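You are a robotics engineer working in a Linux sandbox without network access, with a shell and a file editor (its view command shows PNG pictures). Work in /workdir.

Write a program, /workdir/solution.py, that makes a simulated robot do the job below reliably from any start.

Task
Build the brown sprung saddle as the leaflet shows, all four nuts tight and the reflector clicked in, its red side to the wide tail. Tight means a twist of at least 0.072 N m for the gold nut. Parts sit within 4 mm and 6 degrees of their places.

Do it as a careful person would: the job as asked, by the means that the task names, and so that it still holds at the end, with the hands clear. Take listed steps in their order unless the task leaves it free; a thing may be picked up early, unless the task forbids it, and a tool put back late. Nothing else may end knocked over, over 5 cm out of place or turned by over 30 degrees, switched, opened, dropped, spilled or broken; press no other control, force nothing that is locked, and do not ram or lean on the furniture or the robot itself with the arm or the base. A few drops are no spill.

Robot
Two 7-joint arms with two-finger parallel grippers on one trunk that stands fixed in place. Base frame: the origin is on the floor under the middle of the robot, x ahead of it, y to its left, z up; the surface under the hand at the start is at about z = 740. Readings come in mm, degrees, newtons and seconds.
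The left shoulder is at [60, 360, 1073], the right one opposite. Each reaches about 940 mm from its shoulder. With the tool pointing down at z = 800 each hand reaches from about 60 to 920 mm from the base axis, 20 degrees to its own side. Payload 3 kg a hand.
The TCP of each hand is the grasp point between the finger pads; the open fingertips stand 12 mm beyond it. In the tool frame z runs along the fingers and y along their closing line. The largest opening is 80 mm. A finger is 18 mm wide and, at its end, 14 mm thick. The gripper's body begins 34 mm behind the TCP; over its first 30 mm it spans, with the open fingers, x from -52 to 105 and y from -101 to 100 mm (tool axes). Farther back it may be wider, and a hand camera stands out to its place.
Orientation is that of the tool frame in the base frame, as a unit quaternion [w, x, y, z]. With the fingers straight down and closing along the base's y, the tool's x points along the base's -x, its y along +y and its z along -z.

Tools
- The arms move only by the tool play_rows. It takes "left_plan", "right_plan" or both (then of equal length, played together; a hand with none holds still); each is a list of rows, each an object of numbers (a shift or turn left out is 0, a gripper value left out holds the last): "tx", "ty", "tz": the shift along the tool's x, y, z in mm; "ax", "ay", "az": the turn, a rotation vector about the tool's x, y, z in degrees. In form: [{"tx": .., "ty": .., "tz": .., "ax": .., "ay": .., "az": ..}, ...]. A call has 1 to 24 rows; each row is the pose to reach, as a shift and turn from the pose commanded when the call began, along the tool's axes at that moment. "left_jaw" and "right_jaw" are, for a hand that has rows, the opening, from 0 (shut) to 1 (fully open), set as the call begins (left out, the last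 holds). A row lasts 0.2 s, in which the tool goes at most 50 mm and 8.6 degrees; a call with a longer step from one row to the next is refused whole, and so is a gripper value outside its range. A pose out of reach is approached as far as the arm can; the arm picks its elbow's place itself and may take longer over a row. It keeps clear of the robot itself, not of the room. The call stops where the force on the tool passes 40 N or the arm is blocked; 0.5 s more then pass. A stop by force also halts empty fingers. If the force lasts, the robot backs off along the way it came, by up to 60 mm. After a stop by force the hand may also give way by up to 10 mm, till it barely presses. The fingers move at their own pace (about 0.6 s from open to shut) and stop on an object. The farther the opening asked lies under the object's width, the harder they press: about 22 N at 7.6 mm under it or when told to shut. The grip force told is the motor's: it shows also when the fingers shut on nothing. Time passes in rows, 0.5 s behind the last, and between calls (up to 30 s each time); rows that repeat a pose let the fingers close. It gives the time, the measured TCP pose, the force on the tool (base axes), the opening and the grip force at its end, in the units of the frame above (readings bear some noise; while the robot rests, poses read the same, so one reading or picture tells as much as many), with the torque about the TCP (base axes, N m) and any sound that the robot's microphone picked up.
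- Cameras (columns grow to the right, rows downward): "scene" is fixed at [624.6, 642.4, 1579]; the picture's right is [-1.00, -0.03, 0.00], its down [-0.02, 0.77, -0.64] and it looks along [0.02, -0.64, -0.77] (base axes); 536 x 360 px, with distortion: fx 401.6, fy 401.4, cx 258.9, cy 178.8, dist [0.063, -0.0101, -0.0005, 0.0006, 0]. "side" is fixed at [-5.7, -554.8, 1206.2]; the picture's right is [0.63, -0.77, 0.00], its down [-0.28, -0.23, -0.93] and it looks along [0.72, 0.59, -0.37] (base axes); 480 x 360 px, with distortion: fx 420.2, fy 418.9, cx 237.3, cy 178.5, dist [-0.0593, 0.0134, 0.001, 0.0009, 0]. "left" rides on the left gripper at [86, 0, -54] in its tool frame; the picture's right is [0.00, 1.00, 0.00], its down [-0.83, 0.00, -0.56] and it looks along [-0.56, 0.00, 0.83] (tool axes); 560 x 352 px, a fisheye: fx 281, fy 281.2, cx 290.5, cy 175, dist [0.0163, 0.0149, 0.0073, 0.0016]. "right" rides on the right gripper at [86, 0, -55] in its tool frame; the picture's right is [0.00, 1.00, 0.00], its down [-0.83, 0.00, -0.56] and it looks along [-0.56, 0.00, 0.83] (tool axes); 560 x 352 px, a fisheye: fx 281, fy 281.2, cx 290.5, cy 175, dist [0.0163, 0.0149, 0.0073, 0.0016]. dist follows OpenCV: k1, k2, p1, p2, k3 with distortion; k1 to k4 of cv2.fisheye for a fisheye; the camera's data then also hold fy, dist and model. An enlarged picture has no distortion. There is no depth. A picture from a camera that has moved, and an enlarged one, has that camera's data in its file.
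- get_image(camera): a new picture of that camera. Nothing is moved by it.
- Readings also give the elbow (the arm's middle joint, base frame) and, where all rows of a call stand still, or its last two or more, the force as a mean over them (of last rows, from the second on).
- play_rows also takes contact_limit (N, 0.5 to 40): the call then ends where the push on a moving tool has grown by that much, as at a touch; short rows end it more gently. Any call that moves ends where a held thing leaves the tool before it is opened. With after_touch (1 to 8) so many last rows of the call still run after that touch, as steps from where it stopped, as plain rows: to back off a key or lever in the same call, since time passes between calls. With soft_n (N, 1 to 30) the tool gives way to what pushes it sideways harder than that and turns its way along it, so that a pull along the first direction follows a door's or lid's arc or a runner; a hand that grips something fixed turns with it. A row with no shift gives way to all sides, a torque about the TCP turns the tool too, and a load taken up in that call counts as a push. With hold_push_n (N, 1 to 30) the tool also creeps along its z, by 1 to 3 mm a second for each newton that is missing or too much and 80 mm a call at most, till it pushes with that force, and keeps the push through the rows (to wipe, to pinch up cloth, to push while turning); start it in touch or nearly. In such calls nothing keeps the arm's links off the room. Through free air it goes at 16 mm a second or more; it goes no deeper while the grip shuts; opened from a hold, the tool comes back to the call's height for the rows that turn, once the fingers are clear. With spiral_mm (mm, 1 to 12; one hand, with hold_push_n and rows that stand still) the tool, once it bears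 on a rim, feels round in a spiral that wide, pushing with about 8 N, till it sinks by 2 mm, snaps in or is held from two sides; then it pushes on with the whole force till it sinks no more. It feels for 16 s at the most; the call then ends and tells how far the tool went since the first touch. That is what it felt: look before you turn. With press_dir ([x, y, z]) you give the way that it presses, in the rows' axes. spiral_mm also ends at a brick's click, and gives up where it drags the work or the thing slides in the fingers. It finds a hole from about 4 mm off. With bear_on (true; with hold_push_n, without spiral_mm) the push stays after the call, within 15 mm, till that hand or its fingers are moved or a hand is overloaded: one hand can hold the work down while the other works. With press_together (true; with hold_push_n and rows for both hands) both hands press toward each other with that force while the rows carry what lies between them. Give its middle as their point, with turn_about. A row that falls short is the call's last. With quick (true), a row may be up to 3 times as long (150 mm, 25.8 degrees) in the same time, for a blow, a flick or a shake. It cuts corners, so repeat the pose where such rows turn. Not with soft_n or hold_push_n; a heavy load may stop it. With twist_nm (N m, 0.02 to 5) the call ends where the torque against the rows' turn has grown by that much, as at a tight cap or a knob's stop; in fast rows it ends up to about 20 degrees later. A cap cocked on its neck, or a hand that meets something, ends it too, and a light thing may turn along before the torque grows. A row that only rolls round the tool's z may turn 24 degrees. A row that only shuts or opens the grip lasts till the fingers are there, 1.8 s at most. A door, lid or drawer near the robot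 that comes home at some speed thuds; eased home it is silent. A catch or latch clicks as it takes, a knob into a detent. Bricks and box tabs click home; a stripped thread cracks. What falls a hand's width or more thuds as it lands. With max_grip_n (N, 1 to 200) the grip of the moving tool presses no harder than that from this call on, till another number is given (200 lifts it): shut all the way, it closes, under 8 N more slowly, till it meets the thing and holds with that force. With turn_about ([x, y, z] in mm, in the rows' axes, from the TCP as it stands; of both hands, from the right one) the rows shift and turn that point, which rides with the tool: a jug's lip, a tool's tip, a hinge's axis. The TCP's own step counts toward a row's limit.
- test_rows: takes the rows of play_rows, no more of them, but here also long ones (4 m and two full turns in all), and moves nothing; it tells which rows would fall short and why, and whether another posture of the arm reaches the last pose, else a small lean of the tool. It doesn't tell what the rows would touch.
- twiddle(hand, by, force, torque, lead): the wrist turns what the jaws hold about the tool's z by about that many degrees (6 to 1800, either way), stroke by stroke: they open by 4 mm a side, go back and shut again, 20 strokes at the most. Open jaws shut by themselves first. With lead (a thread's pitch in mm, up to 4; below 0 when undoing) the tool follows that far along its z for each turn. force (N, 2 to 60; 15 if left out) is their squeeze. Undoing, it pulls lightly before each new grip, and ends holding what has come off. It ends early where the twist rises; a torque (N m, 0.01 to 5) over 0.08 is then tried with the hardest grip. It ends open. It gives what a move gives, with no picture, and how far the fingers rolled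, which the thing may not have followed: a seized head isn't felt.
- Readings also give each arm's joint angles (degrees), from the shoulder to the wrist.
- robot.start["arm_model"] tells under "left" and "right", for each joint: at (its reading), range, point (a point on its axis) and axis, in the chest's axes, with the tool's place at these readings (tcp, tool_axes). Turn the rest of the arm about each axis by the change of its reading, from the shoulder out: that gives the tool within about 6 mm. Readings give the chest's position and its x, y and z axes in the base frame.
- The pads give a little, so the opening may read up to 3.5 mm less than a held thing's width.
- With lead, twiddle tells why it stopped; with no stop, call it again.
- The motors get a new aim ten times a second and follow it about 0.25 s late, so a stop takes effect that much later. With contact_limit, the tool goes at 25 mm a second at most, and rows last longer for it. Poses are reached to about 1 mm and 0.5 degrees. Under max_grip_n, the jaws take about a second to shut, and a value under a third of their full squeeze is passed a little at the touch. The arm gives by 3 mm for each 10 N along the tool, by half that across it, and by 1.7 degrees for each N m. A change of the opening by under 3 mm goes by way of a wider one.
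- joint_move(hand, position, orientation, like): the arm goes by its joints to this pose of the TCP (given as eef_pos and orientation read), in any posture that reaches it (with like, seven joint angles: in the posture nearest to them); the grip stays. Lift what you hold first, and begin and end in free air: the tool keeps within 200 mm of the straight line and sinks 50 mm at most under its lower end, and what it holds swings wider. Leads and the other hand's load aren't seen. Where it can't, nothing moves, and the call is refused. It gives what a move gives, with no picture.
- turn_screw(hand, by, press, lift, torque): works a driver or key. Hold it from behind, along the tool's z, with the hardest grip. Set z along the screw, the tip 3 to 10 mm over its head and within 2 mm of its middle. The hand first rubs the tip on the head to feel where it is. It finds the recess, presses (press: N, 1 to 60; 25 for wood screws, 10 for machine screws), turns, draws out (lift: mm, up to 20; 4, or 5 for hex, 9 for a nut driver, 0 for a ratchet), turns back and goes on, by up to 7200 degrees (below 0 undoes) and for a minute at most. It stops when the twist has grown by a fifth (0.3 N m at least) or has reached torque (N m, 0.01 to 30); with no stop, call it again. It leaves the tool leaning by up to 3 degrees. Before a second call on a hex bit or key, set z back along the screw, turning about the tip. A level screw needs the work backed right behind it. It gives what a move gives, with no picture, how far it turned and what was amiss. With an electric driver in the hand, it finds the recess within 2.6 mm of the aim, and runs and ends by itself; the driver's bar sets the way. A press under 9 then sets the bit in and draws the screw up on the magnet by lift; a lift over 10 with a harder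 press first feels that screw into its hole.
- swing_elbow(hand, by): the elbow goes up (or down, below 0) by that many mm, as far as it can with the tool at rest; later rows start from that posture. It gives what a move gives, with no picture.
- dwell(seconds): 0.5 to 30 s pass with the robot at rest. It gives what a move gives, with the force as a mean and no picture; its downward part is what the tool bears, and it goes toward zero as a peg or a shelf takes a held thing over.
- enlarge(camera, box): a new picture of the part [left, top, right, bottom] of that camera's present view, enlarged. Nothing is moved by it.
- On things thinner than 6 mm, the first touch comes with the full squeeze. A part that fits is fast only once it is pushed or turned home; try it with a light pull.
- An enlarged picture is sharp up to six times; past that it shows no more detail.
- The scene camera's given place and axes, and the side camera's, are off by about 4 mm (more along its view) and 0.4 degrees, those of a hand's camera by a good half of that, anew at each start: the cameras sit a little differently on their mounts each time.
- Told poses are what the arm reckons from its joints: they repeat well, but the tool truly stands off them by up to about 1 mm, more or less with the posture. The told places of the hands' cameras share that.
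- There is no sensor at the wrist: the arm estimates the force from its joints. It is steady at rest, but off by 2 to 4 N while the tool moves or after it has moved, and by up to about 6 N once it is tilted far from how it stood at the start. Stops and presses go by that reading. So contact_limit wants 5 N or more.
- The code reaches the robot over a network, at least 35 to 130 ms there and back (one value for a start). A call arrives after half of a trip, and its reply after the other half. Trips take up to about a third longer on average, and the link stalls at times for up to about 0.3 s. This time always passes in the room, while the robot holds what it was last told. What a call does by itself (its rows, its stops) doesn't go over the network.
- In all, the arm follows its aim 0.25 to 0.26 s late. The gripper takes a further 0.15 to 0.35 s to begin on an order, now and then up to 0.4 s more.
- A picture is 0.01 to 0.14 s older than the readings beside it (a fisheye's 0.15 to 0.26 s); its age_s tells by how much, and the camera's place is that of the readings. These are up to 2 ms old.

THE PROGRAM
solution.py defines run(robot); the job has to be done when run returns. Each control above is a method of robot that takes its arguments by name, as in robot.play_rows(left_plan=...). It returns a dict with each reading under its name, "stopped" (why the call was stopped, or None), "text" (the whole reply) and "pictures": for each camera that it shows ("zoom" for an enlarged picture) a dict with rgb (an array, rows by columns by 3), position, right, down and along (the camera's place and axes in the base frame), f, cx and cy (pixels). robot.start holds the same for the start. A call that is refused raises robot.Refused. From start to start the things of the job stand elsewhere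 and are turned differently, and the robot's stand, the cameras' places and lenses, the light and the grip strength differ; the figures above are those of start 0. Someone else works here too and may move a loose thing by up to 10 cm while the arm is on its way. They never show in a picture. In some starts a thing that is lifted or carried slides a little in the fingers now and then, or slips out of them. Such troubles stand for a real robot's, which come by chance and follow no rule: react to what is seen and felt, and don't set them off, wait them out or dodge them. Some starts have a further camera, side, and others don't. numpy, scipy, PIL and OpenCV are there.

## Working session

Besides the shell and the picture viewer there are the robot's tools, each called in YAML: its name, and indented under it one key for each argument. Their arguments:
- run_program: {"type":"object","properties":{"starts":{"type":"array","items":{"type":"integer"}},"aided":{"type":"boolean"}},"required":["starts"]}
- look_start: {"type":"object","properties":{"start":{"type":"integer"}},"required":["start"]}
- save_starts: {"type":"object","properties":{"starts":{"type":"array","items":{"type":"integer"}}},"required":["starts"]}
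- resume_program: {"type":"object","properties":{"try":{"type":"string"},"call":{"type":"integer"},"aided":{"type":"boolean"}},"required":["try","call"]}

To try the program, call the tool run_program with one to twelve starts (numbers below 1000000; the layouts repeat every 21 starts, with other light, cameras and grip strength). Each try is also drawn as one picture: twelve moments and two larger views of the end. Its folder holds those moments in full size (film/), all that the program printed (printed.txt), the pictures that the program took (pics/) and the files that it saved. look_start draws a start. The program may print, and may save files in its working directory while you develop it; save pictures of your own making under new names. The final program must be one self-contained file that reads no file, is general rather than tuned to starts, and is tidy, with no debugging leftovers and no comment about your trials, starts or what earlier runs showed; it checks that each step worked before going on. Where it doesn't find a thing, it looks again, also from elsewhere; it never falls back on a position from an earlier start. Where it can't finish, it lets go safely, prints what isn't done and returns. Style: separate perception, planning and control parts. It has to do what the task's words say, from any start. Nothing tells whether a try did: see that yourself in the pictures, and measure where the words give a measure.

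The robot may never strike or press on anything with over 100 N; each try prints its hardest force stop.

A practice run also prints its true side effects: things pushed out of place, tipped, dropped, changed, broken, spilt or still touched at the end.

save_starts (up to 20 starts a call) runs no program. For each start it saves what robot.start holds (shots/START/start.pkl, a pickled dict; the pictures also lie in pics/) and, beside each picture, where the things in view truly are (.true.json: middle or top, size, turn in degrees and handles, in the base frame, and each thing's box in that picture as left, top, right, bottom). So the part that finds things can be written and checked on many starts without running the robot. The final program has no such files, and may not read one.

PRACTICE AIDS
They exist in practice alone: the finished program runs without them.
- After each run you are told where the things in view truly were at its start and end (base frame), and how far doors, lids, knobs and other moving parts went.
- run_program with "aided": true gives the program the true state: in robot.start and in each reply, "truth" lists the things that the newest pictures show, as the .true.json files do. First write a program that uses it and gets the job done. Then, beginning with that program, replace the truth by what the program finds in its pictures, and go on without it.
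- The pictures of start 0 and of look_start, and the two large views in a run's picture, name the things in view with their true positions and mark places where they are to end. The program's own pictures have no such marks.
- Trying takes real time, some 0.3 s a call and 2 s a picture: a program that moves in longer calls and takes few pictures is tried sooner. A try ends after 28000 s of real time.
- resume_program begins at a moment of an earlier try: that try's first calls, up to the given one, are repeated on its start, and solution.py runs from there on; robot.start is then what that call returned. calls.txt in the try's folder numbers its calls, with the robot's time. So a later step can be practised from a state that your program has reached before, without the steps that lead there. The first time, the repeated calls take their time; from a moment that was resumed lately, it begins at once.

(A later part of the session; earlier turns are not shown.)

```bash
cd /workdir && cat src/30_plan.py
```

```text
# ======================================================================================================================
# Planning
# ======================================================================================================================

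GAPE = 12.0  # how much wider than a part the fingers open round it
CRUISE = 12.0  # the room that a travelling hand keeps under itself
NUT_GAPE, FIRST_STROKE = 22.0, 120  # the opening with which the fingers turn back round a nut; the stroke that starts it
NEVER = 1e3  # the cost of what cannot be done


def raised(T, by):
    return shifted(T, by * UP)


def screwed(degrees):
    """How a nut moves when it is turned clockwise."""
    return pose((0, 0, -PITCH * degrees / 360), (0, 0, -degrees))


def gripped(reading, width):
    """Whether the fingers read as they do when shut on something of that width."""
    return -3.5 < reading - width < 0.5


class Reach:
    """Which tool poses suit one arm."""

    LONGEST, HAND, OFFSET, TURN = 716.0, 206.8, 88.0, 145.0

    def __init__(self, shoulder):
        self.shoulder = shoulder
        self.side = np.sign(shoulder[1])
        self.parking = pose(shoulder + (340, 90 * self.side, 40)) @ DOWN

    def wrist(self, tools):
        axes = tools[..., :3, 2]
        tops = tools[..., :3, 3] - self.HAND * axes
        inward = self.shoulder - tops
        return tops + self.OFFSET * unit(inward - axes * (inward * axes).sum(-1, keepdims=True))

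    def stretch(self, tools):
        return np.linalg.norm(self.wrist(tools) - self.shoulder, axis=-1)

    def turn(self, tools):
        """The tool's turn about the vertical: the middle of the wrist's range there, and how far it is from that."""
        A, out = tools @ DOWN, self.wrist(tools) - self.shoulder
        middle = np.degrees(np.arctan2(out[..., 1], out[..., 0])) - 45 * self.side
        return middle, wrapped(np.degrees(np.arctan2(A[..., 1, 0] - A[..., 0, 1], A[..., 0, 0] + A[..., 1, 1])) - middle)

    def strain(self, tools):
        stretch, turn = self.stretch(tools), np.abs(self.turn(tools)[1])
        cost = (np.maximum(stretch - 685, 0) / 15) ** 2 + 2 * np.maximum(stretch - 711, 0) + (np.maximum(turn - 100, 0) / 35) ** 2
        return np.where((stretch > self.LONGEST) | (turn > self.TURN), NEVER, cost)

    def effort(self, start, tools):
        """The cost of turning the hand from the start to each pose."""
        return np.abs(sum(self.turn(tools)) - sum(self.turn(start))) / 120

    def pulled_in(self, tool, longest=LONGEST):
        """The pose, moved toward the shoulder as far as it takes to reach it."""
        for _ in range(3):
            inward = unit((self.shoulder - self.wrist(tool)) * (1, 1, 0))
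            tool = shifted(tool, inward * max(0.0, self.stretch(tool) - longest))
        return tool

    def path(self, start, goal, step, turn_step=8.0):
        """Poses along a straight line, turning the way that keeps the wrist within its range."""
        turns = [sum(self.turn(T)) for T in (start, goal)]
        leans = [rotvec(T @ DOWN @ spin(-turn)) for T, turn in zip((start, goal), turns)]
        swept = np.hypot(turns[1] - turns[0], np.linalg.norm(leans[1] - leans[0]))
        count = max(1, int(np.ceil(max(distance(start, goal) / step, swept / turn_step))))
        while True:
            poses = [pose(start[:3, 3] + s * (goal - start)[:3, 3], leans[0] + s * (leans[1] - leans[0]))
                     @ spin(turns[0] + s * (turns[1] - turns[0])) @ DOWN for s in np.linspace(0, 1, count + 1)]
            if all(twist_between(a, b) < turn_step + 0.3 for a, b in zip(poses, poses[1:])):
                return poses[1:]
            count += 1


def skin(corners, spacing):
    """Points over the faces of a six-sided body, given as two rectangles of four corners."""
    grid = np.reshape(corners, (2, 2, 2, 3))
    for axis in range(3):
        count = int(np.ceil(np.linalg.norm(np.diff(grid, axis=axis), axis=-1).max() / spacing)) + 1
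        grid = np.linspace(grid.take(0, axis), grid.take(1, axis), count, axis=axis)
    outer = np.ones(grid.shape[:3], bool)
    outer[1:-1, 1:-1, 1:-1] = False
    return grid[outer]


@functools.lru_cache(maxsize=None)
def hand_points(inner, outer):
    """Points on the pads, and on the rest of the hand, for fingers that sweep between two openings."""
    pad, shank = finger_blocks(inner, outer)
    pad, shank = skin(pad, 4.5), skin(shank, 9)
    return (np.vstack([pad, pad * (1, -1, 1)]),
            np.vstack([shank, shank * (1, -1, 1)] + [skin(body, 12) for body in PALM]))


def gap_under(tools, points, relief, within):
    placed = np.float32(points) @ np.float32(tools[:, :3, :3]).swapaxes(1, 2) + np.float32(tools[:, None, :3, 3])
    return (placed[..., 2] - relief.under(placed, within)).min(1)


def headroom(reach, tools, relief, inner, outer, berth=0, held=None):
    """How far each tool pose could sink before the hand, what it holds or the forearm came too near anything."""
    tools = np.reshape(tools, (-1, 4, 4))
    pads, rest = hand_points(round(inner), round(outer))
    gaps = [gap_under(tools, pads, relief, 2 + berth) - 1, gap_under(tools, rest, relief, 5 + berth) - 3]
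    if held is not None:
        gaps.append(gap_under(tools, carry(held.at, held.kind.bulk.corners()), relief, 5 + berth) - 2)
    wrists, underside = reach.wrist(tools), np.vstack([-UP, ring(0.75, -0.66, 6)])
    balls = [(tools[:, :3, 3] - back * tools[:, :3, 2], radius) for back, radius in ((150, 62), (reach.HAND, 58))]
    balls += [(wrists + length * unit(reach.shoulder - wrists), 58) for length in (0, 70, 140, 210)]
    for centres, radius in balls:
        points = centres[:, None] + radius * underside
        gaps.append((points[..., 2] - relief.under(points, 20)).min(1))
    return np.min(gaps, axis=0)


def lacking(arm, tools, relief):
    """How much higher each pose has to be for the arm to travel there."""
    return CRUISE - headroom(arm.reach, tools, relief, arm.width if arm.held else 0, WIDEST, 4, arm.held)


def aloft(arm, tool, relief, at_least=0.0):
    """The lowest pose over this one that the arm may travel to."""
    return raised(tool, max(at_least, lacking(arm, tool, relief)[0] + 0.5))


def plan_route(arm, goal, relief):
    """The corners of a free way to the goal: up as far as needed, across and down."""
    poses = np.array([arm.aim] + arm.reach.path(arm.aim, goal, 8, 4))
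    lacks = lacking(arm, poses, relief)
    if lacks.max() < 2:
        return [goal]
    level = (poses[:, 2, 3] + lacks).max() + 8
    corners = [arm.reach.pulled_in(raised(T, level - T[2, 3])) for T in (arm.aim, goal) if T[2, 3] < level]
    return corners + [goal]


def distaste(tools, shunned):
    """The cost of each tool pose for being like those that have come to nothing."""
    costs = np.zeros(len(tools))
    for failed in shunned:
        alike = np.einsum("nij,ij->n", tools[:, :3, :3], failed[:3, :3]) > 2.8
        costs += 5 * (alike & (np.linalg.norm(tools[:, :3, 3] - failed[:3, 3], axis=1) < 25))
    return costs


def pose_costs(arm, tools, widths, relief, shunned=(), steepest=0.22):
    """The cost of standing at each tool pose round a part of that width, with room to open the fingers."""
    widths = np.broadcast_to(widths, len(tools))
    costs = arm.reach.strain(tools) + arm.reach.effort(arm.aim, tools) + distaste(tools, shunned)
    costs += NEVER * ((tools[:, 2, 2] > -0.6) | (np.abs(tools[:, 2, 1]) > steepest)) + 12 * np.abs(tools[:, 2, 1])
    for width in np.unique(widths):
        left = np.flatnonzero((costs < NEVER) & (widths == width))
        for berth, cost in ((-2, NEVER), (0, 15), (2, 2.2), (4, 0.7)):
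            if len(left):
                tight = headroom(arm.reach, tools[left], relief, width + 2, width + GAPE, berth) < 0
                costs[left[tight]] += cost
                left = left[~tight]
    return costs


def setting_costs(arm, kind, place, relief):
    """For each grip of a kind, the cost of setting the part down at a place with it, or of taking it up there."""
    costs = pose_costs(arm, place @ kind.grips, kind.widths, relief)
    return np.tile(costs.reshape(kind.turns, -1).min(0), kind.turns) if kind.turns else costs


class Pick:
    """A way to pick a part up, for its seat or else for a spare place on the board."""

    def __init__(self, arm, at, tool, grip, width, cost, spare):
        self.arm, self.at, self.tool, self.grip, self.width, self.cost, self.spare = arm, at, tool, grip, width, cost, spare
        self.opening = width + twist_between(tool, at @ grip) / 4 + GAPE


def spare_places(scene, kind, relief, most=4):
    """Poses in which a part of this kind can rest on free places of the board, the roomiest first."""
    level = scene.board[2, 3] + BOARD
    room = cv2.distanceTransform((np.abs(relief.heights - level) < 3).astype(np.uint8), cv2.DIST_L2, 3)
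    places = []
    for _ in range(most):
        i, j = np.unravel_index(room.argmax(), room.shape)
        if room[i, j] > kind.radius + 12:
            places += [pose([*(relief.corner + (i, j)), level]) @ spin(turn) @ kind.rests[rest] for rest in kind.stands
                       for turn in range(0, 360, 360 if kind.turns and rest == 0 else 30)]
        cv2.circle(room, (int(j), int(i)), 90, 0, -1)
    return places


def takings(arms, part, relief, shunned, skews):
    """The arm, the part's pose, the tool's poses and their costs, for each way of going for a part."""
    kind, found = part.kind, []
    for arm, at, skew in itertools.product(arms, kind.aliases(part.at), skews):
        tools = at @ kind.grips @ pose((0, 0, 6), skew) @ pose((0, 0, -6))
        costs = pose_costs(arm, tools, kind.widths + np.linalg.norm(skew) / 4, relief, shunned, kind.steepest)
        if costs.min() < NEVER:
            found.append((arm, at, tools, costs + kind.costs + 1.5 * arm.parked + np.linalg.norm(skew) / 4))
    return found


def plan_pick(arms, scene, part, seat, shunned):
    """The cheapest way to pick the part up so that it can go on to its seat, at once or after a new grip; or None."""
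    kind, relief, round_seat = part.kind, scene.relief(part), scene.relief_for(seat)
    ways = takings(arms, part, relief, shunned, [(0, 0, 0)])
    if min((costs.min() for *_, costs in ways), default=NEVER) > 6:
        ways += takings(arms, part, relief, shunned, kind.skews)
    if not ways:
        return None

    def cheapest(onward, spare):
        picks = [Pick(arm, at, tools[k], kind.grips[k], kind.widths[k], total[k], spare) for arm, at, tools, costs in ways
                 for total in [costs + onward[arm]] for k in [total.argmin()]]
        return min(picks, key=lambda pick: pick.cost)

    seating = {arm: setting_costs(arm, kind, scene.saddle @ seat, round_seat) + kind.costs for arm in arms}
    best = cheapest(seating, None)
    for spare in spare_places(scene, kind, relief) if best.cost > 9 else ():
        there = {arm: setting_costs(arm, kind, spare, relief) for arm in arms}
        second = min((there[arm] + kind.costs + seating[arm]).min() for arm in arms)
        if second < NEVER or distance(spare, part.at) > 60:
            best = min(best, cheapest({arm: there[arm] + min(second, 40) + 3 for arm in arms}, spare), key=lambda pick: pick.cost)
    return best if best.cost < NEVER else None


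class Drag:
    """A way to slide a part along with one fingertip, which is either hooked into its bore or stands behind it."""

    def __init__(self, arm, opening, hooked, tool, shift, cost):
        self.arm, self.opening, self.hooked, self.tool, self.shift, self.cost = arm, opening, hooked, tool, shift, cost


def slides(arms, part, relief):
    """For each way in which a part can slide to where it can be gripped, the best shift and its cost."""
    place, corners = part.at[:3, 3], carry(part.at, part.kind.bulk.corners())
    ceiling = np.maximum(corners[:, 2], relief.under(corners, 2)) + 3
    for way in ring(1, 0, 12):
        ends = []
        for length in range(5, 121, 5):
            if (relief.under(corners + length * way) > ceiling).any():
                break
            if length % 30 == 0:
                fall = min(0.0, relief.under(place + length * way, 7) - relief.under(place, 7))
                there = Part(part.kind, shifted(part.at, length * way + fall * UP))
                ends += [(length * way, costs.min() + length / 40) for *_, costs in takings(arms, there, relief, (), [(0, 0, 0)])]
        if ends:
            yield min(ends, key=lambda end: end[1])


def fingertip_poses(part, way, opening, hooked, choices):
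    """Tool poses with the lowest corner of a pad in the part's bore or behind the part.

    Each choice gives the tool's turn, lean and roll, and how far behind the part and how high its corner is to be.
    """
    tools, corners = np.tile(pose(), (len(choices), 1, 1)), part.kind.bulk.corners()
    tools[:, :3, :3] = Rotation.from_euler("ZYX", choices[:, :3], degrees=True).as_matrix() @ DOWN[:3, :3]
    tips = np.c_[-np.sign(choices[:, 1:3]) * (9, opening / 2 + 14), np.full(len(choices), FINGERTIP)]
    if hooked:
        places = carry(part.at, (0, 0, corners[:, 2].max() - 2)) + way
    else:
        corners = corners @ part.at[:3, :3].T
        heights = np.minimum(corners[:, 2].min() + choices[:, 4], corners[:, 2].max() - 5)
        places = part.at[:3, 3] + np.outer((corners @ way).min() - choices[:, 3], way) + np.outer(heights, UP)
    tools[:, :3, 3] = places - np.einsum("nij,nj->ni", tools[:, :3, :3], tips)
    return tools


def best_fingertip_poses(reach, part, way, opening, hooked, relief):
    """The roomiest poses from which a fingertip can take a part along a way, and their costs."""
    random, low, high = np.random.default_rng(0), np.array([-180, -45, -40, 3, 2]), np.array([180, 45, 40, 12, 14])
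    choices = random.uniform(low, high, (20000, 5))
    for spread in (6, 3, 0):
        tools = fingertip_poses(part, way, opening, hooked, choices)
        slope = np.abs(tools[:, 2, :2]).min(1)  # a corner that sinks into the bore holds there if its steep side goes first
        holds = (tools[:, :3, 2] @ way < -0.25) & (slope > 0.15) if hooked else True
        kept = np.flatnonzero((reach.strain(tools) < NEVER) & holds)[:1000]
        if not len(kept):
            return tools[:0], np.zeros(0)
        rooms = np.array([headroom(reach, tools[kept], relief, opening, opening, berth) for berth in (-2, 2)])
        costs = (reach.strain(tools[kept]) / 3 - 2 * np.minimum(rooms[0], 2) - np.clip(rooms[1], -12, 0) / 4
                 - 15 * hooked * np.minimum(slope[kept], 0.4))
        best = np.argsort(costs)[:30]
        parents = choices[kept[best]]
        choices = np.vstack([parents, np.clip(np.tile(parents, (15, 1)) + random.normal(0, spread, (15 * len(best), 5)), low, high)])
    best = best[rooms[0, best] > -2]
    return tools[kept[best]], costs[best]


def plan_drag(arms, scene, part, shunned):
    """The best way to slide a part that no hand can grip to a place where one can, or toward it; or None."""
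    relief, shares, drags = scene.relief(part), np.linspace(0, 1, 7), []
    starts = {False: scene.relief()} | ({True: relief} if part.kind.turns and part.at[2, 2] > 0.8 else {})
    ends = sorted(slides(arms, part, relief), key=lambda end: end[1])[:5]
    for (shift, last), arm, opening, hooked in itertools.product(ends, arms, (0, WIDEST), starts):
        tools, costs = best_fingertip_poses(arm.reach, part, unit(shift), opening, hooked, starts[hooked])
        if len(tools):
            way = np.array([shifted(tools, share * shift) for share in shares])
            free = headroom(arm.reach, way, relief, opening, opening, -2).reshape(way.shape[:2]) > -2
            got = shares[np.cumprod(free & (arm.reach.strain(way) < NEVER), axis=0).sum(0) - 1]
            costs = costs + last + distaste(tools, shunned) + 20 * (1 - got)
            drags += [Drag(arm, opening, hooked, tool, share * shift, cost) for tool, share, cost in zip(tools, got, costs)
                      if np.linalg.norm(share * shift) > 14]
    return min(drags, key=lambda drag: drag.cost, default=None)


def plan_setting(arm, place, relief, any_turn, sweep=0):
    """The turn of the held part, about its axis, with which to set it down at a place; or None.

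    With a sweep, the hand is to have room for turning the part on by so many degrees.
    """
    turns = np.arange(0, 360, 10) if any_turn else np.zeros(1)
    tools = np.array([place @ spin(turn) @ inverse(arm.held.at) for turn in turns])
    each = np.minimum(pose_costs(arm, tools, arm.width + 1, relief), pose_costs(arm, raised(tools, 3), arm.width - 1, relief) + 8)
    costs = each + sum(np.minimum(np.roll(each, k), 3) / 2 for k in range(1, sweep // 10 + 1))
    return spin(turns[costs.argmin()]) if costs.min() < NEVER else None


def seating_pose(held, planned, place):
    """The tool's pose that puts the held part at a place; a round part keeps the turn that the planned pose gives it."""
    if held.kind.turns:
        now = planned @ held.at
        place = pose(place[:3, 3], (swing(now[:3, 2], place[:3, 2]) @ now)[:3, :3])
    return place @ inverse(held.at)


def hidden_share(eyes, points, relief):
    """For each eye, the share of the points that the relief hides from it."""
    rays = points + (eyes[:, None] - points) * np.linspace(0.08, 0.9, 40)[:, None, None, None]
    return (relief.under(rays) > rays[..., 2]).any(0).mean(1)


def plan_vantage(arm, target, radius, relief, shunned=()):
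    """Two poses side by side from which the hand's camera sees the target well, and their cost."""
    sideways = np.cross(unit((target - arm.reach.shoulder) * (1, 1, 0)), UP)
    options = list(itertools.product(range(0, 360, 20), (0, 15, 30), (105, 140, 180, 230), (-45, 0, 45)))
    pairs = np.array([[pose(target, lean * sideways) @ spin(turn) @ DOWN @ pose((0, aside + half, -depth))
                       for half in (-50, 50)] for turn, lean, depth, aside in options])
    costs = np.array([lean / 12 + depth / 50 + abs(aside) / 60 for _, lean, depth, aside in options])
    probes = target + np.vstack([ring(radius, 0, 6), 0 * UP])
    for tools in pairs.swapaxes(0, 1):
        costs += arm.reach.strain(tools) / 2 + arm.reach.effort(arm.aim, tools) / 2 + NEVER * (lacking(arm, tools, relief) > 0)
        costs += 6 * hidden_share((tools @ MOUNT)[:, :3, 3], probes, relief)
        for used in shunned:
            costs += 2 * (np.linalg.norm((tools @ MOUNT)[:, :3, 3] - (used @ MOUNT)[:3, 3], axis=1) < 70)
    return sorted(pairs[costs.argmin()], key=lambda tool: distance(tool, arm.aim)), costs.min()


class Strokes:
    """A run of equal strokes that turn a nut clockwise, each from the same grip."""

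    def __init__(self, arm, grip, sweep, upright, cost):
        self.arm, self.grip, self.sweep, self.upright, self.cost = arm, grip, sweep, upright, cost
        self.total = min(720, 6 * sweep)


def plan_strokes(arms, scene, nut, shunned):
    """The best strokes for a nut on its stud, with room for it to come down meanwhile; or None."""
    turns, options, relief = np.arange(0, -360, -5), [], scene.relief(nut)
    descent = np.clip(nut.at[2, 3] - NUT_SEAT, 0, 2 * PITCH)
    for arm, lean, (height, shallow) in itertools.product(arms, both_ways(7, 14, 21), ((-1.5, 0), (0, 1.2))):
        grips_ = np.array([grip_pose(turn, lean, height) for turn in turns])
        tools = scene.saddle @ nut.at @ grips_
        costs = arm.reach.strain(tools) + distaste(tools, shunned)
        costs += NEVER * (headroom(arm.reach, tools, relief, 14, NUT_GAPE) < descent)
        for first, sweep in itertools.product(range(0, len(turns), 12), (60, 120, 180)):
            worst = np.roll(costs, -first)[:sweep // 5 + 1].max()
            cost = worst + 240 / sweep + shallow + abs(lean) / 5 + 2 * arm.parked + arm.reach.effort(arm.aim, tools[first]) / 3
            options.append(Strokes(arm, grips_[first], sweep, lean == 0, cost))
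    best = min(options, key=lambda strokes: strokes.cost)
    return best if best.cost < NEVER else None


def survey_poses(reach, board, round_):
    """Poses from which one arm looks over its half of the work place; each round looks from elsewhere."""
    rounds = [[(-190, 230, 210, 0), (-60, 250, 210, 0), (70, 210, 210, 0)],
              [(120, 70, 230, 80), (110, 300, 200, 80), (-110, 320, 200, 80), (-120, 40, 230, 80)],
              [(-230, 60, 250, 0), (-150, 400, 230, 0), (60, 400, 230, 0), (130, 60, 260, 0)]]
    return [reach.pulled_in(board @ pose((x, reach.side * y, z), (0, 0, -reach.side * turn)) @ DOWN, 700)
            for x, y, z, turn in rounds[round_ % len(rounds)]]
```

```bash
cd /workdir && cat src/40_arm.py src/42_crew.py
```

```text
# ======================================================================================================================
# Control
# ======================================================================================================================

class Trouble(Exception):
    """A step has not gone as planned."""


def told(picture):
    """The camera's pose as the picture's data give it."""
    return pose(picture["position"], rotvec(np.c_[picture["right"], picture["down"], picture["along"]]))


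def rows_for(start, poses):
    """The poses as rows of shifts and turns from the start."""
    rows, last = [], np.zeros(3)
    for step in inverse(start) @ np.array(poses):
        turn = rotvec(step)
        last = turn - 360 * unit(turn) if turn @ last < -90 ** 2 else turn
        rows.append(dict(zip(("tx", "ty", "tz", "ax", "ay", "az"), np.round(np.r_[step[:3, 3], last], 3).tolist())))
    return rows


class Arm:
    """One arm with its gripper and its camera. Its aim is the pose that it was last sent to; at is where it reads to be."""

    def __init__(self, robot, name):
        self.robot, self.name = robot, name
        self.reach = Reach(np.add(robot.start["chest position"], robot.start["arm_model"][name]["point"][0]))
        self.camera = robot.start["pictures"][name]
        self.mount, self.held, self.parked = MOUNT, None, False
        self.aim = told(self.camera) @ inverse(MOUNT)
        self._bias = robot.start[f"{name}_eef_pos"] - self.aim[:3, 3]
        self._read(robot.start)
        self.posture, self.trail = self.joints, [self.aim]

    def _read(self, reply):
        turn = Rotation.from_quat(np.roll(reply[f"{self.name}_orientation"], -1)).as_matrix()
        self.at = pose(reply[f"{self.name}_eef_pos"] - self._bias, turn)
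        self.joints = np.array(reply[f"{self.name}_joint angles"])
        self.width, self.heard = reply[f"{self.name}_gripper_width"], reply["text"].partition("heard:")[2].split("\n")[0]

    def play(self, poses, opening=None, **limits):
        """Takes the tool through the poses, a row each; tells whether it came to the last one."""
        jaw = {} if opening is None else {f"{self.name}_jaw": float(min(opening / WIDEST, 1))}
        for first in range(0, len(poses), 24):
            some, width = poses[first:first + 24], self.width
            reply = self.robot.play_rows(**{f"{self.name}_plan": rows_for(self.aim, some)}, **jaw, **limits)
            self._read(reply)
            came = not reply["stopped"] and distance(self.at, some[-1]) < 12 and twist_between(self.at, some[-1]) < 4
            self.aim = some[-1] if came else self.at
            self.trail = (self.trail + some[:1 + np.argmin([distance(self.at, T) for T in some])])[-5:]
            if self.held and (self.width < width - 4 or self.width < 3):
                raise Slip(self)
            if not came:
                return False
        return True

    def follow(self, corners, opening=None, rest=0):
        """Goes briskly from corner to corner, and stays at the last for some rows."""
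        poses = []
        for start, goal in zip([self.aim] + corners, corners):
            poses += self.reach.path(start, goal, 45) + [goal]
        return self.play(poses + corners[-1:] * rest, opening)

    def is_wound_up(self):
        """Whether the joints that roll have drifted far from the first posture."""
        return np.abs(self.joints - self.posture)[[0, 2, 4]].max() > 100

    def unwind(self):
        """Rises, and goes by its joints to its parking place in the first posture."""
        goal = self.reach.parking
        self.follow([self.reach.pulled_in(raised(self.aim, max(0.0, goal[2, 3] - self.aim[2, 3])))])
        self._read(self.robot.joint_move(hand=self.name, position=(goal[:3, 3] + self._bias).tolist(), like=self.posture.tolist(),
                                         orientation=np.roll(Rotation.from_matrix(goal[:3, :3]).as_quat(), 1).tolist()))
        self.aim = self.at

    def ease(self, goal, force=12):
        """Goes slowly to the goal, unless it touches something."""
        return self.play(self.reach.path(self.aim, goal, 5), contact_limit=force)

    def set_jaws(self, opening):
        self.play([self.aim], opening)

    def screw(self, axis, by, step, lead=0.0, opening=None, **limits):
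        """Turns the tool clockwise about the z of the axis frame, sinking by the lead for each turn; tells how far it got."""
        start, angles = self.aim, np.linspace(0, by, int(np.ceil(abs(by) / step)) + 1)[opening is None:]
        poses = [axis @ pose((0, 0, -lead * a / 360), (0, 0, -a)) @ inverse(axis) @ start for a in angles]
        if self.play(poses, opening, **limits):
            return by
        return by / 2 + wrapped(-rotvec(self.at @ inverse(start)) @ axis[:3, 2] - by / 2)

    def look(self, points=None, box=None):
        """An enlarged view of some points, or of a box in the camera's picture."""
        size = np.array(self.camera["rgb"].shape[1::-1])
        if box is None:
            pixels = Lens(self.aim @ self.mount, self.camera).pixels(points)
            box = [pixels.min(0), pixels.max(0)]
        low, high = np.reshape(box, (2, 2))
        box = np.r_[np.clip(low, 0, size - 40), np.clip(np.maximum(high, low + 40), 40, size)]
        reply = self.robot.enlarge(camera=self.name, box=np.rint(box).astype(int).tolist())
        picture = reply["pictures"]["zoom"]
        tool = told(picture) @ inverse(MOUNT)
        off = tool @ inverse(self.aim)
        share = 0.6 if distance(tool, self.aim) < 1.2 else 1.0
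        self.aim = nudged(self.aim, share * np.r_[(tool - self.aim)[:3, 3], rotvec(off)])
        held = [(self.held.kind.bulk, tool @ self.held.at)] if self.held else []
        return View(tool @ self.mount, picture, [(hand_shape(round(self.width)), tool)] + held)

    def own(self, view):
        """One of this arm's views, told in the tool's frame."""
        return View(self.mount, view.picture, [(view.screens[0][0], pose())])

    def calibrate(self):
        """Finds how the camera sits on the hand; tells whether the open fingers showed clearly."""
        fit = find_mount([View(MOUNT, self.look(box=FINGERS_BOX).picture)])
        if fit.support > 0.7:
            self.mount = fit.at
        return fit.support > 0.7


class Slip(Trouble):
    """A part has left the fingers; that is felt a few rows late."""

    def __init__(self, arm):
        super().__init__("it has slipped out of the fingers")
        self.part, arm.held = Part(arm.held.kind, arm.trail[0] @ arm.held.at, 0.0), None


class Crew:
    """Gets the two arms about, one at a time, and keeps the scene up to date with what they see."""

    def __init__(self, robot):
        self.robot = robot
        self.arms = [Arm(robot, "left"), Arm(robot, "right")]
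        self.scene = None
        self.shunned = []  # tool poses that have come to nothing
        self.surveys = 0

    def _go(self, arm, goal, opening=None, rest=0):
        for attempt in range(3):
            if arm.is_wound_up() and (attempt or not arm.held):
                arm.unwind()
            corners = plan_route(arm, goal, self.scene.relief()) if self.scene else [goal]
            if arm.follow(corners, opening, rest):
                return
        self.shunned.append(goal)
        raise Trouble(f"the {arm.name} arm could not get to its place")

    def travel(self, arm, goal, opening=None, rest=0):
        for other in self.arms:
            if other is not arm:
                self.park(other)
        arm.parked = False
        self._go(arm, goal, opening, rest)

    def park(self, arm):
        if not arm.parked:
            self._go(arm, arm.reach.parking, None if arm.held else WIDEST)
            arm.parked = True

    def withdraw(self, arm):
        """Lifts the hand clear of everything, gently at first."""
        rise = lacking(arm, arm.aim, self.scene.relief())[0]
        if rise > 0:
            top = arm.reach.pulled_in(raised(arm.aim, rise + 1))
            arm.play([raised(arm.aim, min(rise, step)) for step in (2, 6, 12, 20, 32)] + arm.reach.path(
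                raised(arm.aim, min(rise, 32)), top, 25))

    def views_of(self, target, radius, preferred=None):
        """Two close views of a place."""
        relief = self.scene.relief()
        plans = {arm: plan_vantage(arm, target, radius, relief, self.shunned) for arm in self.arms}
        arm = min(plans, key=lambda arm: plans[arm][1] + arm.parked + 4 * (arm is not preferred))
        if plans[arm][1] >= NEVER:
            raise Trouble("no hand can look there")
        views = []
        for tool in plans[arm][0]:
            self.travel(arm, tool, WIDEST, rest=2)
            views.append(arm.look(around(target, radius)))
        return views

    def views_over(self, arm, tool, rise, points):
        """Two views of some points and of the fingers, from over a tool pose and to both sides of it."""
        sides = sorted((tool @ pose((0, aside, 0)) for aside in (-25, 25)), key=lambda T: distance(T, arm.aim))
        rise = max(rise, lacking(arm, sides + [tool], self.scene.relief()).max() + 0.5)
        views = []
        for side in sides:
            self.travel(arm, arm.reach.pulled_in(raised(side, rise)), None if arm.held else WIDEST, rest=2)
            held = carry(arm.aim @ arm.held.at, arm.held.kind.bulk.corners()) if arm.held else points
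            views.append(arm.look(np.vstack([points, held + 6, held - 6])))
        return views

    def find_work(self):
        """Finds the saddle and the leaflet, and learns how the hands' cameras sit."""
        views = [View(told(picture), picture) for picture in self.robot.start["pictures"].values()]
        fixed = [name for name in self.robot.start["pictures"] if name not in ("left", "right")]
        for arm in self.arms:
            self.park(arm)
        pictures = [self.robot.get_image(camera=name)["pictures"][name] for name in fixed]
        room = [View(told(picture), picture) for picture in pictures]
        saddle = find_saddle(views + room, TABLE_TOP)
        for arm, place in itertools.product(self.arms, ((400, 200, 1200), (550, 100, 1200))):
            if saddle is None:
                self.travel(arm, pose(np.multiply(place, (1, arm.reach.side, 1))) @ DOWN, rest=2)
                views.append(arm.look(box=SURVEY_BOX))
                saddle = find_saddle(views[-2:], TABLE_TOP)
        if saddle is None:
            raise Trouble("the saddle is not to be seen")
        self.scene = Scene(saddle, find_leaflet(room, saddle))
        views = self._sweep()
        for least in (0.42, 0.36, 0.3):
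            close = self.views_of(saddle[:3, 3] + (-20, 0, 35), 105)
            fit = max((fit_saddle(self.scene, close, *freedom) for freedom in ((5, 1, 2), (8, 3, 3), (12, 6, 6))),
                      key=lambda fit: fit.support)
            if fit.support > least:
                self.scene = Scene(fit.at, self.scene.leaflet if self.scene.leaflet is not None else find_leaflet(views, fit.at))
                return self._chart(views)
            self.shunned += [arm.aim for arm in self.arms]
        raise Trouble("the saddle's studs are not to be seen")

    def _sweep(self):
        views = []
        for arm in sorted(self.arms, key=lambda arm: arm.parked):
            for tool in survey_poses(arm.reach, self.scene.board, self.surveys):
                self.travel(arm, aloft(arm, tool, self.scene.relief()), WIDEST, rest=2)
                if arm.mount is MOUNT:
                    arm.calibrate()
                views.append(arm.look(box=SURVEY_BOX))
        self.surveys += 1
        return views

    def _chart(self, views):
        scene = self.scene
        scene.take_in(spot_parts(scene, views, scene.board[:3, 3] + (20, 0, 0), (280, 470), decoys=scene.decoys))

    def survey(self):
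        """Looks over the whole work place for loose parts."""
        self._chart(self._sweep())

    def inspect(self, part, arm):
        """Looks closely at where a part is thought to be; returns the parts that lie there now."""
        scene, place = self.scene, part.at[:3, 3]
        radius = part.kind.radius + (35 if part.support else 90)
        views = self.views_of(place, radius, arm)
        scene.loose.remove(part)
        found = spot_parts(scene, views, place, (radius + 30, radius + 30), [refit(part, views, scene.screens())])
        near = [other for other in found if distance(other.at, part.at) < radius - other.kind.radius]
        close = [polished(other, views, scene.screens(*scene.at_place_of(other))) for other in near]
        for other in close:
            other.close = True
        scene.take_in([other for other in found if other not in near] + close)
        if part.support and not part.close and not scene.at_place_of(part):
            scene.decoys.append(part)
        return [other for other in close if other in scene.loose]
```

```bash
cd /workdir && cat src/44_job.py
```

```text
class Builder(Crew):
    """Carries the leaflet's steps out."""

    def install(self, kind, seat):
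        """Gets a part of this kind onto its seat, trying anew when something goes wrong; tells whether it did."""
        for _ in range(8):
            try:
                self.recover()
                part = self.scene.on(kind, seat) or self.bring(kind, seat)
                if kind is NUT:
                    self.tighten(part)
                return True
            except (Trouble, self.robot.Refused) as trouble:
                print(f"{kind.name}: {trouble}")
                if isinstance(trouble, Slip):
                    self.scene.loose.append(self.scene.fallen(trouble.part))
        return False

    def recover(self):
        """Leaves both hands empty and clear of everything."""
        for arm in self.arms:
            self.withdraw(arm)
            if arm.held:
                self.put_down(arm, spare_places(self.scene, arm.held.kind, self.scene.relief()))

    def bring(self, kind, seat):
        for _ in range(3):
            part, pick = self.choose(kind, seat)
            self.pick_up(part, pick)
            if pick.spare is None:
                return self.set_on(pick.arm, seat)
            self.put_down(pick.arm, [pick.spare])
        raise Trouble("no grip suits its seat")

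    def choose(self, kind, seat):
        """A loose part of this kind that has just been seen closely, and the way to pick it up."""
        scene, first_survey, stuck = self.scene, self.surveys, []
        for _ in range(16):
            least = kind.sure if self.surveys < first_survey + 2 else kind.doubtful
            lead, arm = self.likeliest(kind, seat, least, stuck)
            if lead is not None:
                seen = [part for part in self.inspect(lead, arm) if part.kind is kind and part.support > least]
                for part in sorted(seen, key=lambda part: -part.support):
                    pick = plan_pick(self.arms, scene, part, seat, self.shunned)
                    if pick:
                        return part, pick
                stuck += [part for part in seen if not self.drag(part)]
            elif self.surveys < first_survey + 3:
                self.survey()
            else:
                break
        scene.decoys.clear()
        raise Trouble("none is to be found where a hand can take it")

    def likeliest(self, kind, seat, least, stuck):
        """The loose part that is most worth a close look in the search for a kind, and the arm that might take it."""
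        leads = [(2 * NEVER, None, None)]
        for part in self.scene.loose:
            if part.kind is kind and (part.support > least or not part.close) and part not in stuck:
                pick = plan_pick(self.arms, self.scene, part, seat, self.shunned)
                doubt = 20 * (part.support > 0 and not self.scene.is_credible(part)) - 40 * (part.support or kind.sure)
                leads.append((min(pick.cost if pick else NEVER, 12) + doubt, part, pick and pick.arm))
            elif part.kind.look == kind.look and not part.close and self.scene.has_too_many(part.kind):
                leads.append((NEVER + part.support, part, None))
        return min(leads, key=lambda lead: lead[0])[1:]

    def drag(self, part):
        """Slides a part toward a place where it can be gripped; tells whether there was a way to try that."""
        scene, drag = self.scene, plan_drag(self.arms, self.scene, part, self.shunned)
        if drag is None:
            return False
        arm = drag.arm
        self.shunned.append(drag.tool)
        self.travel(arm, arm.reach.pulled_in(aloft(arm, drag.tool, scene.relief())), drag.opening, rest=4)
        arm.follow([raised(drag.tool, arm.aim[2, 3] - drag.tool[2, 3])])
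        start = raised(drag.tool, 4 * drag.hooked)
        if arm.ease(start) or arm.ease(start):
            if drag.hooked:
                arm.ease(raised(drag.tool, -5), 7)
                start = raised(drag.tool, min(arm.at[2, 3] - drag.tool[2, 3] - 1.5, 0))
            arm.play([start] + arm.reach.path(start, shifted(start, drag.shift), 5), contact_limit=25)
            part.at = shifted(part.at, (arm.at - start)[:3, 3] * (0.8, 0.8, 0))
        part.support, part.close = 0.0, False
        self.withdraw(arm)
        return True

    def pick_up(self, part, pick):
        arm, kind, scene = pick.arm, part.kind, self.scene
        self.travel(arm, arm.reach.pulled_in(aloft(arm, pick.tool, scene.relief())), WIDEST, rest=2)
        view = arm.look(around(pick.at[:3, 3], kind.radius + 15))
        now = fit_part(kind, pick.at, [view], scene.screens(part), (1.5, 1.5, 0.3), 1, 1.5)
        if now.support < min(0.7 * part.support, 1.4 * kind.doubtful):
            part.support, part.close = 0.0, False
            raise Trouble("it is no longer where it was")
        tool = shifted(pick.tool, (now.at - pick.at)[:3, 3])
        arm.play([raised(tool, arm.aim[2, 3] - tool[2, 3])], pick.opening)
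        if not arm.ease(tool):
            arm.ease(tool)
        if arm.at[2, 3] > tool[2, 3] + 2:
            self.shunned.append(tool)
            raise Trouble("the fingers met something on their way down")
        arm.set_jaws(0)
        if not gripped(arm.width, pick.width):
            arm.set_jaws(pick.opening)
            self.shunned.append(tool)
            raise Trouble("the fingers did not close on it as they should")
        scene.loose.remove(part)
        arm.held = Part(kind, inverse(pick.grip))
        self.withdraw(arm)

    def let_go(self, arm):
        """Takes the push off the held part, opens the fingers and lifts them away; returns where the part was left."""
        at, arm.held = arm.at @ arm.held.at, None
        arm.play([raised(arm.aim, max(0.0, arm.at[2, 3] - arm.aim[2, 3]))], arm.width + GAPE - 1)
        return at

    def put_down(self, arm, places):
        """Sets the held part down at the first of the places that suits, or else as it is held."""
        kind, relief = arm.held.kind, self.scene.relief()
        turns = ((place, plan_setting(arm, place, relief, any_turn)) for any_turn in (kind.turns, True) for place in places)
        place = next((place @ turn for place, turn in turns if turn is not None), None)
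        if place is None:
            place = pose(places[0][:3, 3] if places else self.scene.fallen(Part(kind, arm.aim)).at[:3, 3],
                         (arm.aim @ arm.held.at)[:3, :3])
        tool = place @ inverse(arm.held.at)
        self.travel(arm, aloft(arm, tool, relief))
        if not arm.ease(raised(tool, -4)):
            arm.ease(raised(tool, -4))
        self.scene.loose.append(Part(kind, self.let_go(arm)))
        self.withdraw(arm)

    def line_up(self, arm, seat):
        """Looks at the held part and its seat together; returns the tool's pose that brings the one onto the other."""
        scene, kind = self.scene, arm.held.kind
        for _ in range(3):
            turn = plan_setting(arm, scene.saddle @ seat, scene.relief_for(seat), kind.turns, FIRST_STROKE if kind is NUT else 0)
            if turn is None:
                break
            planned = scene.saddle @ seat @ turn @ inverse(arm.held.at)
            views = self.views_over(arm, planned, kind.entry + CRUISE, carry(scene.saddle, kind.landmarks(seat)))
            arm.held = fit_held(arm.held, [arm.own(view) for view in views])
            fit = fit_saddle(scene, views, 1.5, 0.7, 0.5)
            if fit.support > 0.25:
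                scene.saddle = fit.at
            tool = seating_pose(arm.held, planned, scene.saddle @ seat)
            if (fit.support > 0.25 and arm.held.support > kind.doubtful and distance(tool, planned) < 6
                    and twist_between(tool, planned) < 6):
                return tool
        raise Trouble("it cannot be lined up with its seat")

    def set_on(self, arm, seat):
        """Lowers the held part onto its seat and leaves it there."""
        scene, kind = self.scene, arm.held.kind
        goal = pose((*seat[:2, 3], THREAD_START)) if kind is NUT else seat
        for _ in range(4):
            tool = self.line_up(arm, goal)
            arm.follow([raised(tool, arm.aim[2, 3] - tool[2, 3])])
            if self.lower(arm, tool):
                break
            arm.ease(raised(arm.aim, tool[2, 3] + kind.entry + 3 - arm.aim[2, 3]), 20)
            self.withdraw(arm)
        else:
            raise Trouble("it does not go down onto its seat")
        if kind is NUT:
            return self.start_thread(arm, goal)
        part = Part(kind, inverse(scene.saddle) @ self.let_go(arm))
        scene.fitted.append(part)
        self.withdraw(arm)
        return self.confirm(arm, part, seat)

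    @staticmethod
    def lower(arm, tool):
        """Presses the held part down to where the tool's pose puts it; tells whether it came there."""
        kind = arm.held.kind
        for force in kind.presses:
            arm.ease(raised(tool, -kind.overshoot), force)
            if arm.at[2, 3] - tool[2, 3] < kind.slack or "snap" in arm.heard:
                return True
        return False

    def confirm(self, arm, part, seat):
        """Makes sure that a part which has been let go sits on its seat."""
        scene, kind = self.scene, part.kind
        scene.fitted.remove(part)
        place = scene.saddle @ part.at
        arm.follow([arm.aim], WIDEST)
        seen = fit_part(kind, place, [arm.look(around(place[:3, 3], kind.radius + 15))], scene.screens(), (1, 1, 1.5), 1.5, 3)
        if not is_seated(seen, scene.saddle @ seat):
            scene.fitted.append(part)
            views = self.views_of(place[:3, 3], kind.radius + 40, arm)
            scene.fitted.remove(part)
            scene.saddle = fit_saddle(scene, views, 1.5, 0.7, 0.5).at
            seen = max((fit_part(kind, raised(place, rise), views, scene.screens(), (2, 2, 3), 6, 10)
                        for rise in range(0, int(kind.entry) + 1, 7)), key=lambda part: part.support)
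        if not is_seated(seen, scene.saddle @ seat):
            scene.loose.append(seen if seen.support > kind.doubtful else scene.fallen(seen))
            raise Trouble("it does not sit on its seat")
        part.at = seat
        scene.fitted.append(part)
        return part

    def start_thread(self, arm, goal):
        """Gives the held nut, which touches its stud, a first stroke and lets go of it."""
        scene = self.scene
        axis = arm.aim @ arm.held.at
        turn = spin(heading((inverse(scene.saddle) @ axis)[:3, 0]))
        arm.play([raised(arm.aim, -0.7)])
        turned = arm.screw(pose(axis[:3, 3]), FIRST_STROKE, 8, PITCH)
        nut = Part(NUT, goal @ turn @ screwed(turned), arm.held.support)
        self.let_go(arm)
        scene.fitted.append(nut)
        self.withdraw(arm)
        return nut

    def tighten(self, nut):
        """Runs a nut down its stud until a fresh grip can hardly turn it any more."""
        scene = self.scene
        for _ in range(12):
            strokes = plan_strokes(self.arms, scene, nut, self.shunned)
            if strokes is None:
                raise Trouble("no hand can turn it")
            arm, place = strokes.arm, scene.saddle @ nut.at
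            views = self.views_over(arm, place @ strokes.grip, 0, around(place[:3, 3], 22))
            seen = fit_part(NUT, place, views, scene.screens(nut), (1.5, 1.5, 0.8), 0.3, 6)
            if seen.support < 0.8 * NUT.doubtful:
                scene.fitted.remove(nut)
                scene.loose.append(scene.fallen(seen))
                raise Trouble("it has not stayed on its stud")
            off = (seen.at - place)[:3, 3]
            scene.saddle = shifted(scene.saddle, off * (1, 1, 0))
            nut.at = pose(nut.at[:3, 3] + UP * off[2] * (abs(off[2]) > 1.2)) @ spin(heading((inverse(scene.saddle) @ seen.at)[:3, 0]))
            turned, stopped = self.run_strokes(nut, strokes, pose(seen.at[:3, 3]) @ spin(heading(seen.at[:3, 0])))
            if stopped and turned < 20:
                if nut.at[2, 3] < NUT_SEAT + 1.2:
                    return
                self.shunned.append(place @ strokes.grip)
        raise Trouble("it does not come tight")

    def run_strokes(self, nut, strokes, axis):
        """One run of strokes on a nut; tells how far it turned, and whether its twist stopped the hand."""
        arm, start, turned, stopped = strokes.arm, axis @ strokes.grip, 0.0, False
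        brisk = 18 if strokes.upright else 8
        arm.follow([raised(start, arm.aim[2, 3] - start[2, 3])], NUT_GAPE + 2)
        if arm.ease(start) or arm.ease(start):
            while not stopped and turned < strokes.total:
                if turned and arm.screw(axis, -strokes.sweep, brisk, opening=NUT_GAPE) != -strokes.sweep:
                    break
                arm.set_jaws(0)
                if not gripped(arm.width, NUT.widths[0]):
                    break
                left = nut.at[2, 3] - NUT_SEAT
                step, twist = (4, 0.2) if left < 0.1 else (7.5, 0.2) if left < 0.9 else (brisk, 0.35)
                got = arm.screw(axis, strokes.sweep, step, PITCH, twist_nm=twist)
                nut.at = nut.at @ screwed(got)
                turned, stopped = turned + got, got < strokes.sweep
            arm.set_jaws(NUT_GAPE)
        if not turned and not stopped:
            self.shunned.append(start)
        self.withdraw(arm)
        return turned, stopped

    def finish(self):
        """Lets go of whatever is still held, and takes both hands clear."""
        for step in [self.recover] * (self.scene is not None) + [functools.partial(self.park, arm) for arm in self.arms]:
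            try:
                step()
            except (Trouble, self.robot.Refused) as trouble:
                print(f"clearing the hands: {trouble}")


def run(robot):
    builder = Builder(robot)
    steps = [(kind, seat) for kind in KINDS for seat in kind.seats]
    try:
        builder.find_work()
        while steps and builder.install(*steps[0]):
            steps.pop(0)
    except (Trouble, robot.Refused) as trouble:
        print(trouble)
    builder.finish()
    print("Not done: " + ", ".join(kind.name for kind, _ in steps) if steps else "The saddle is built.")
```

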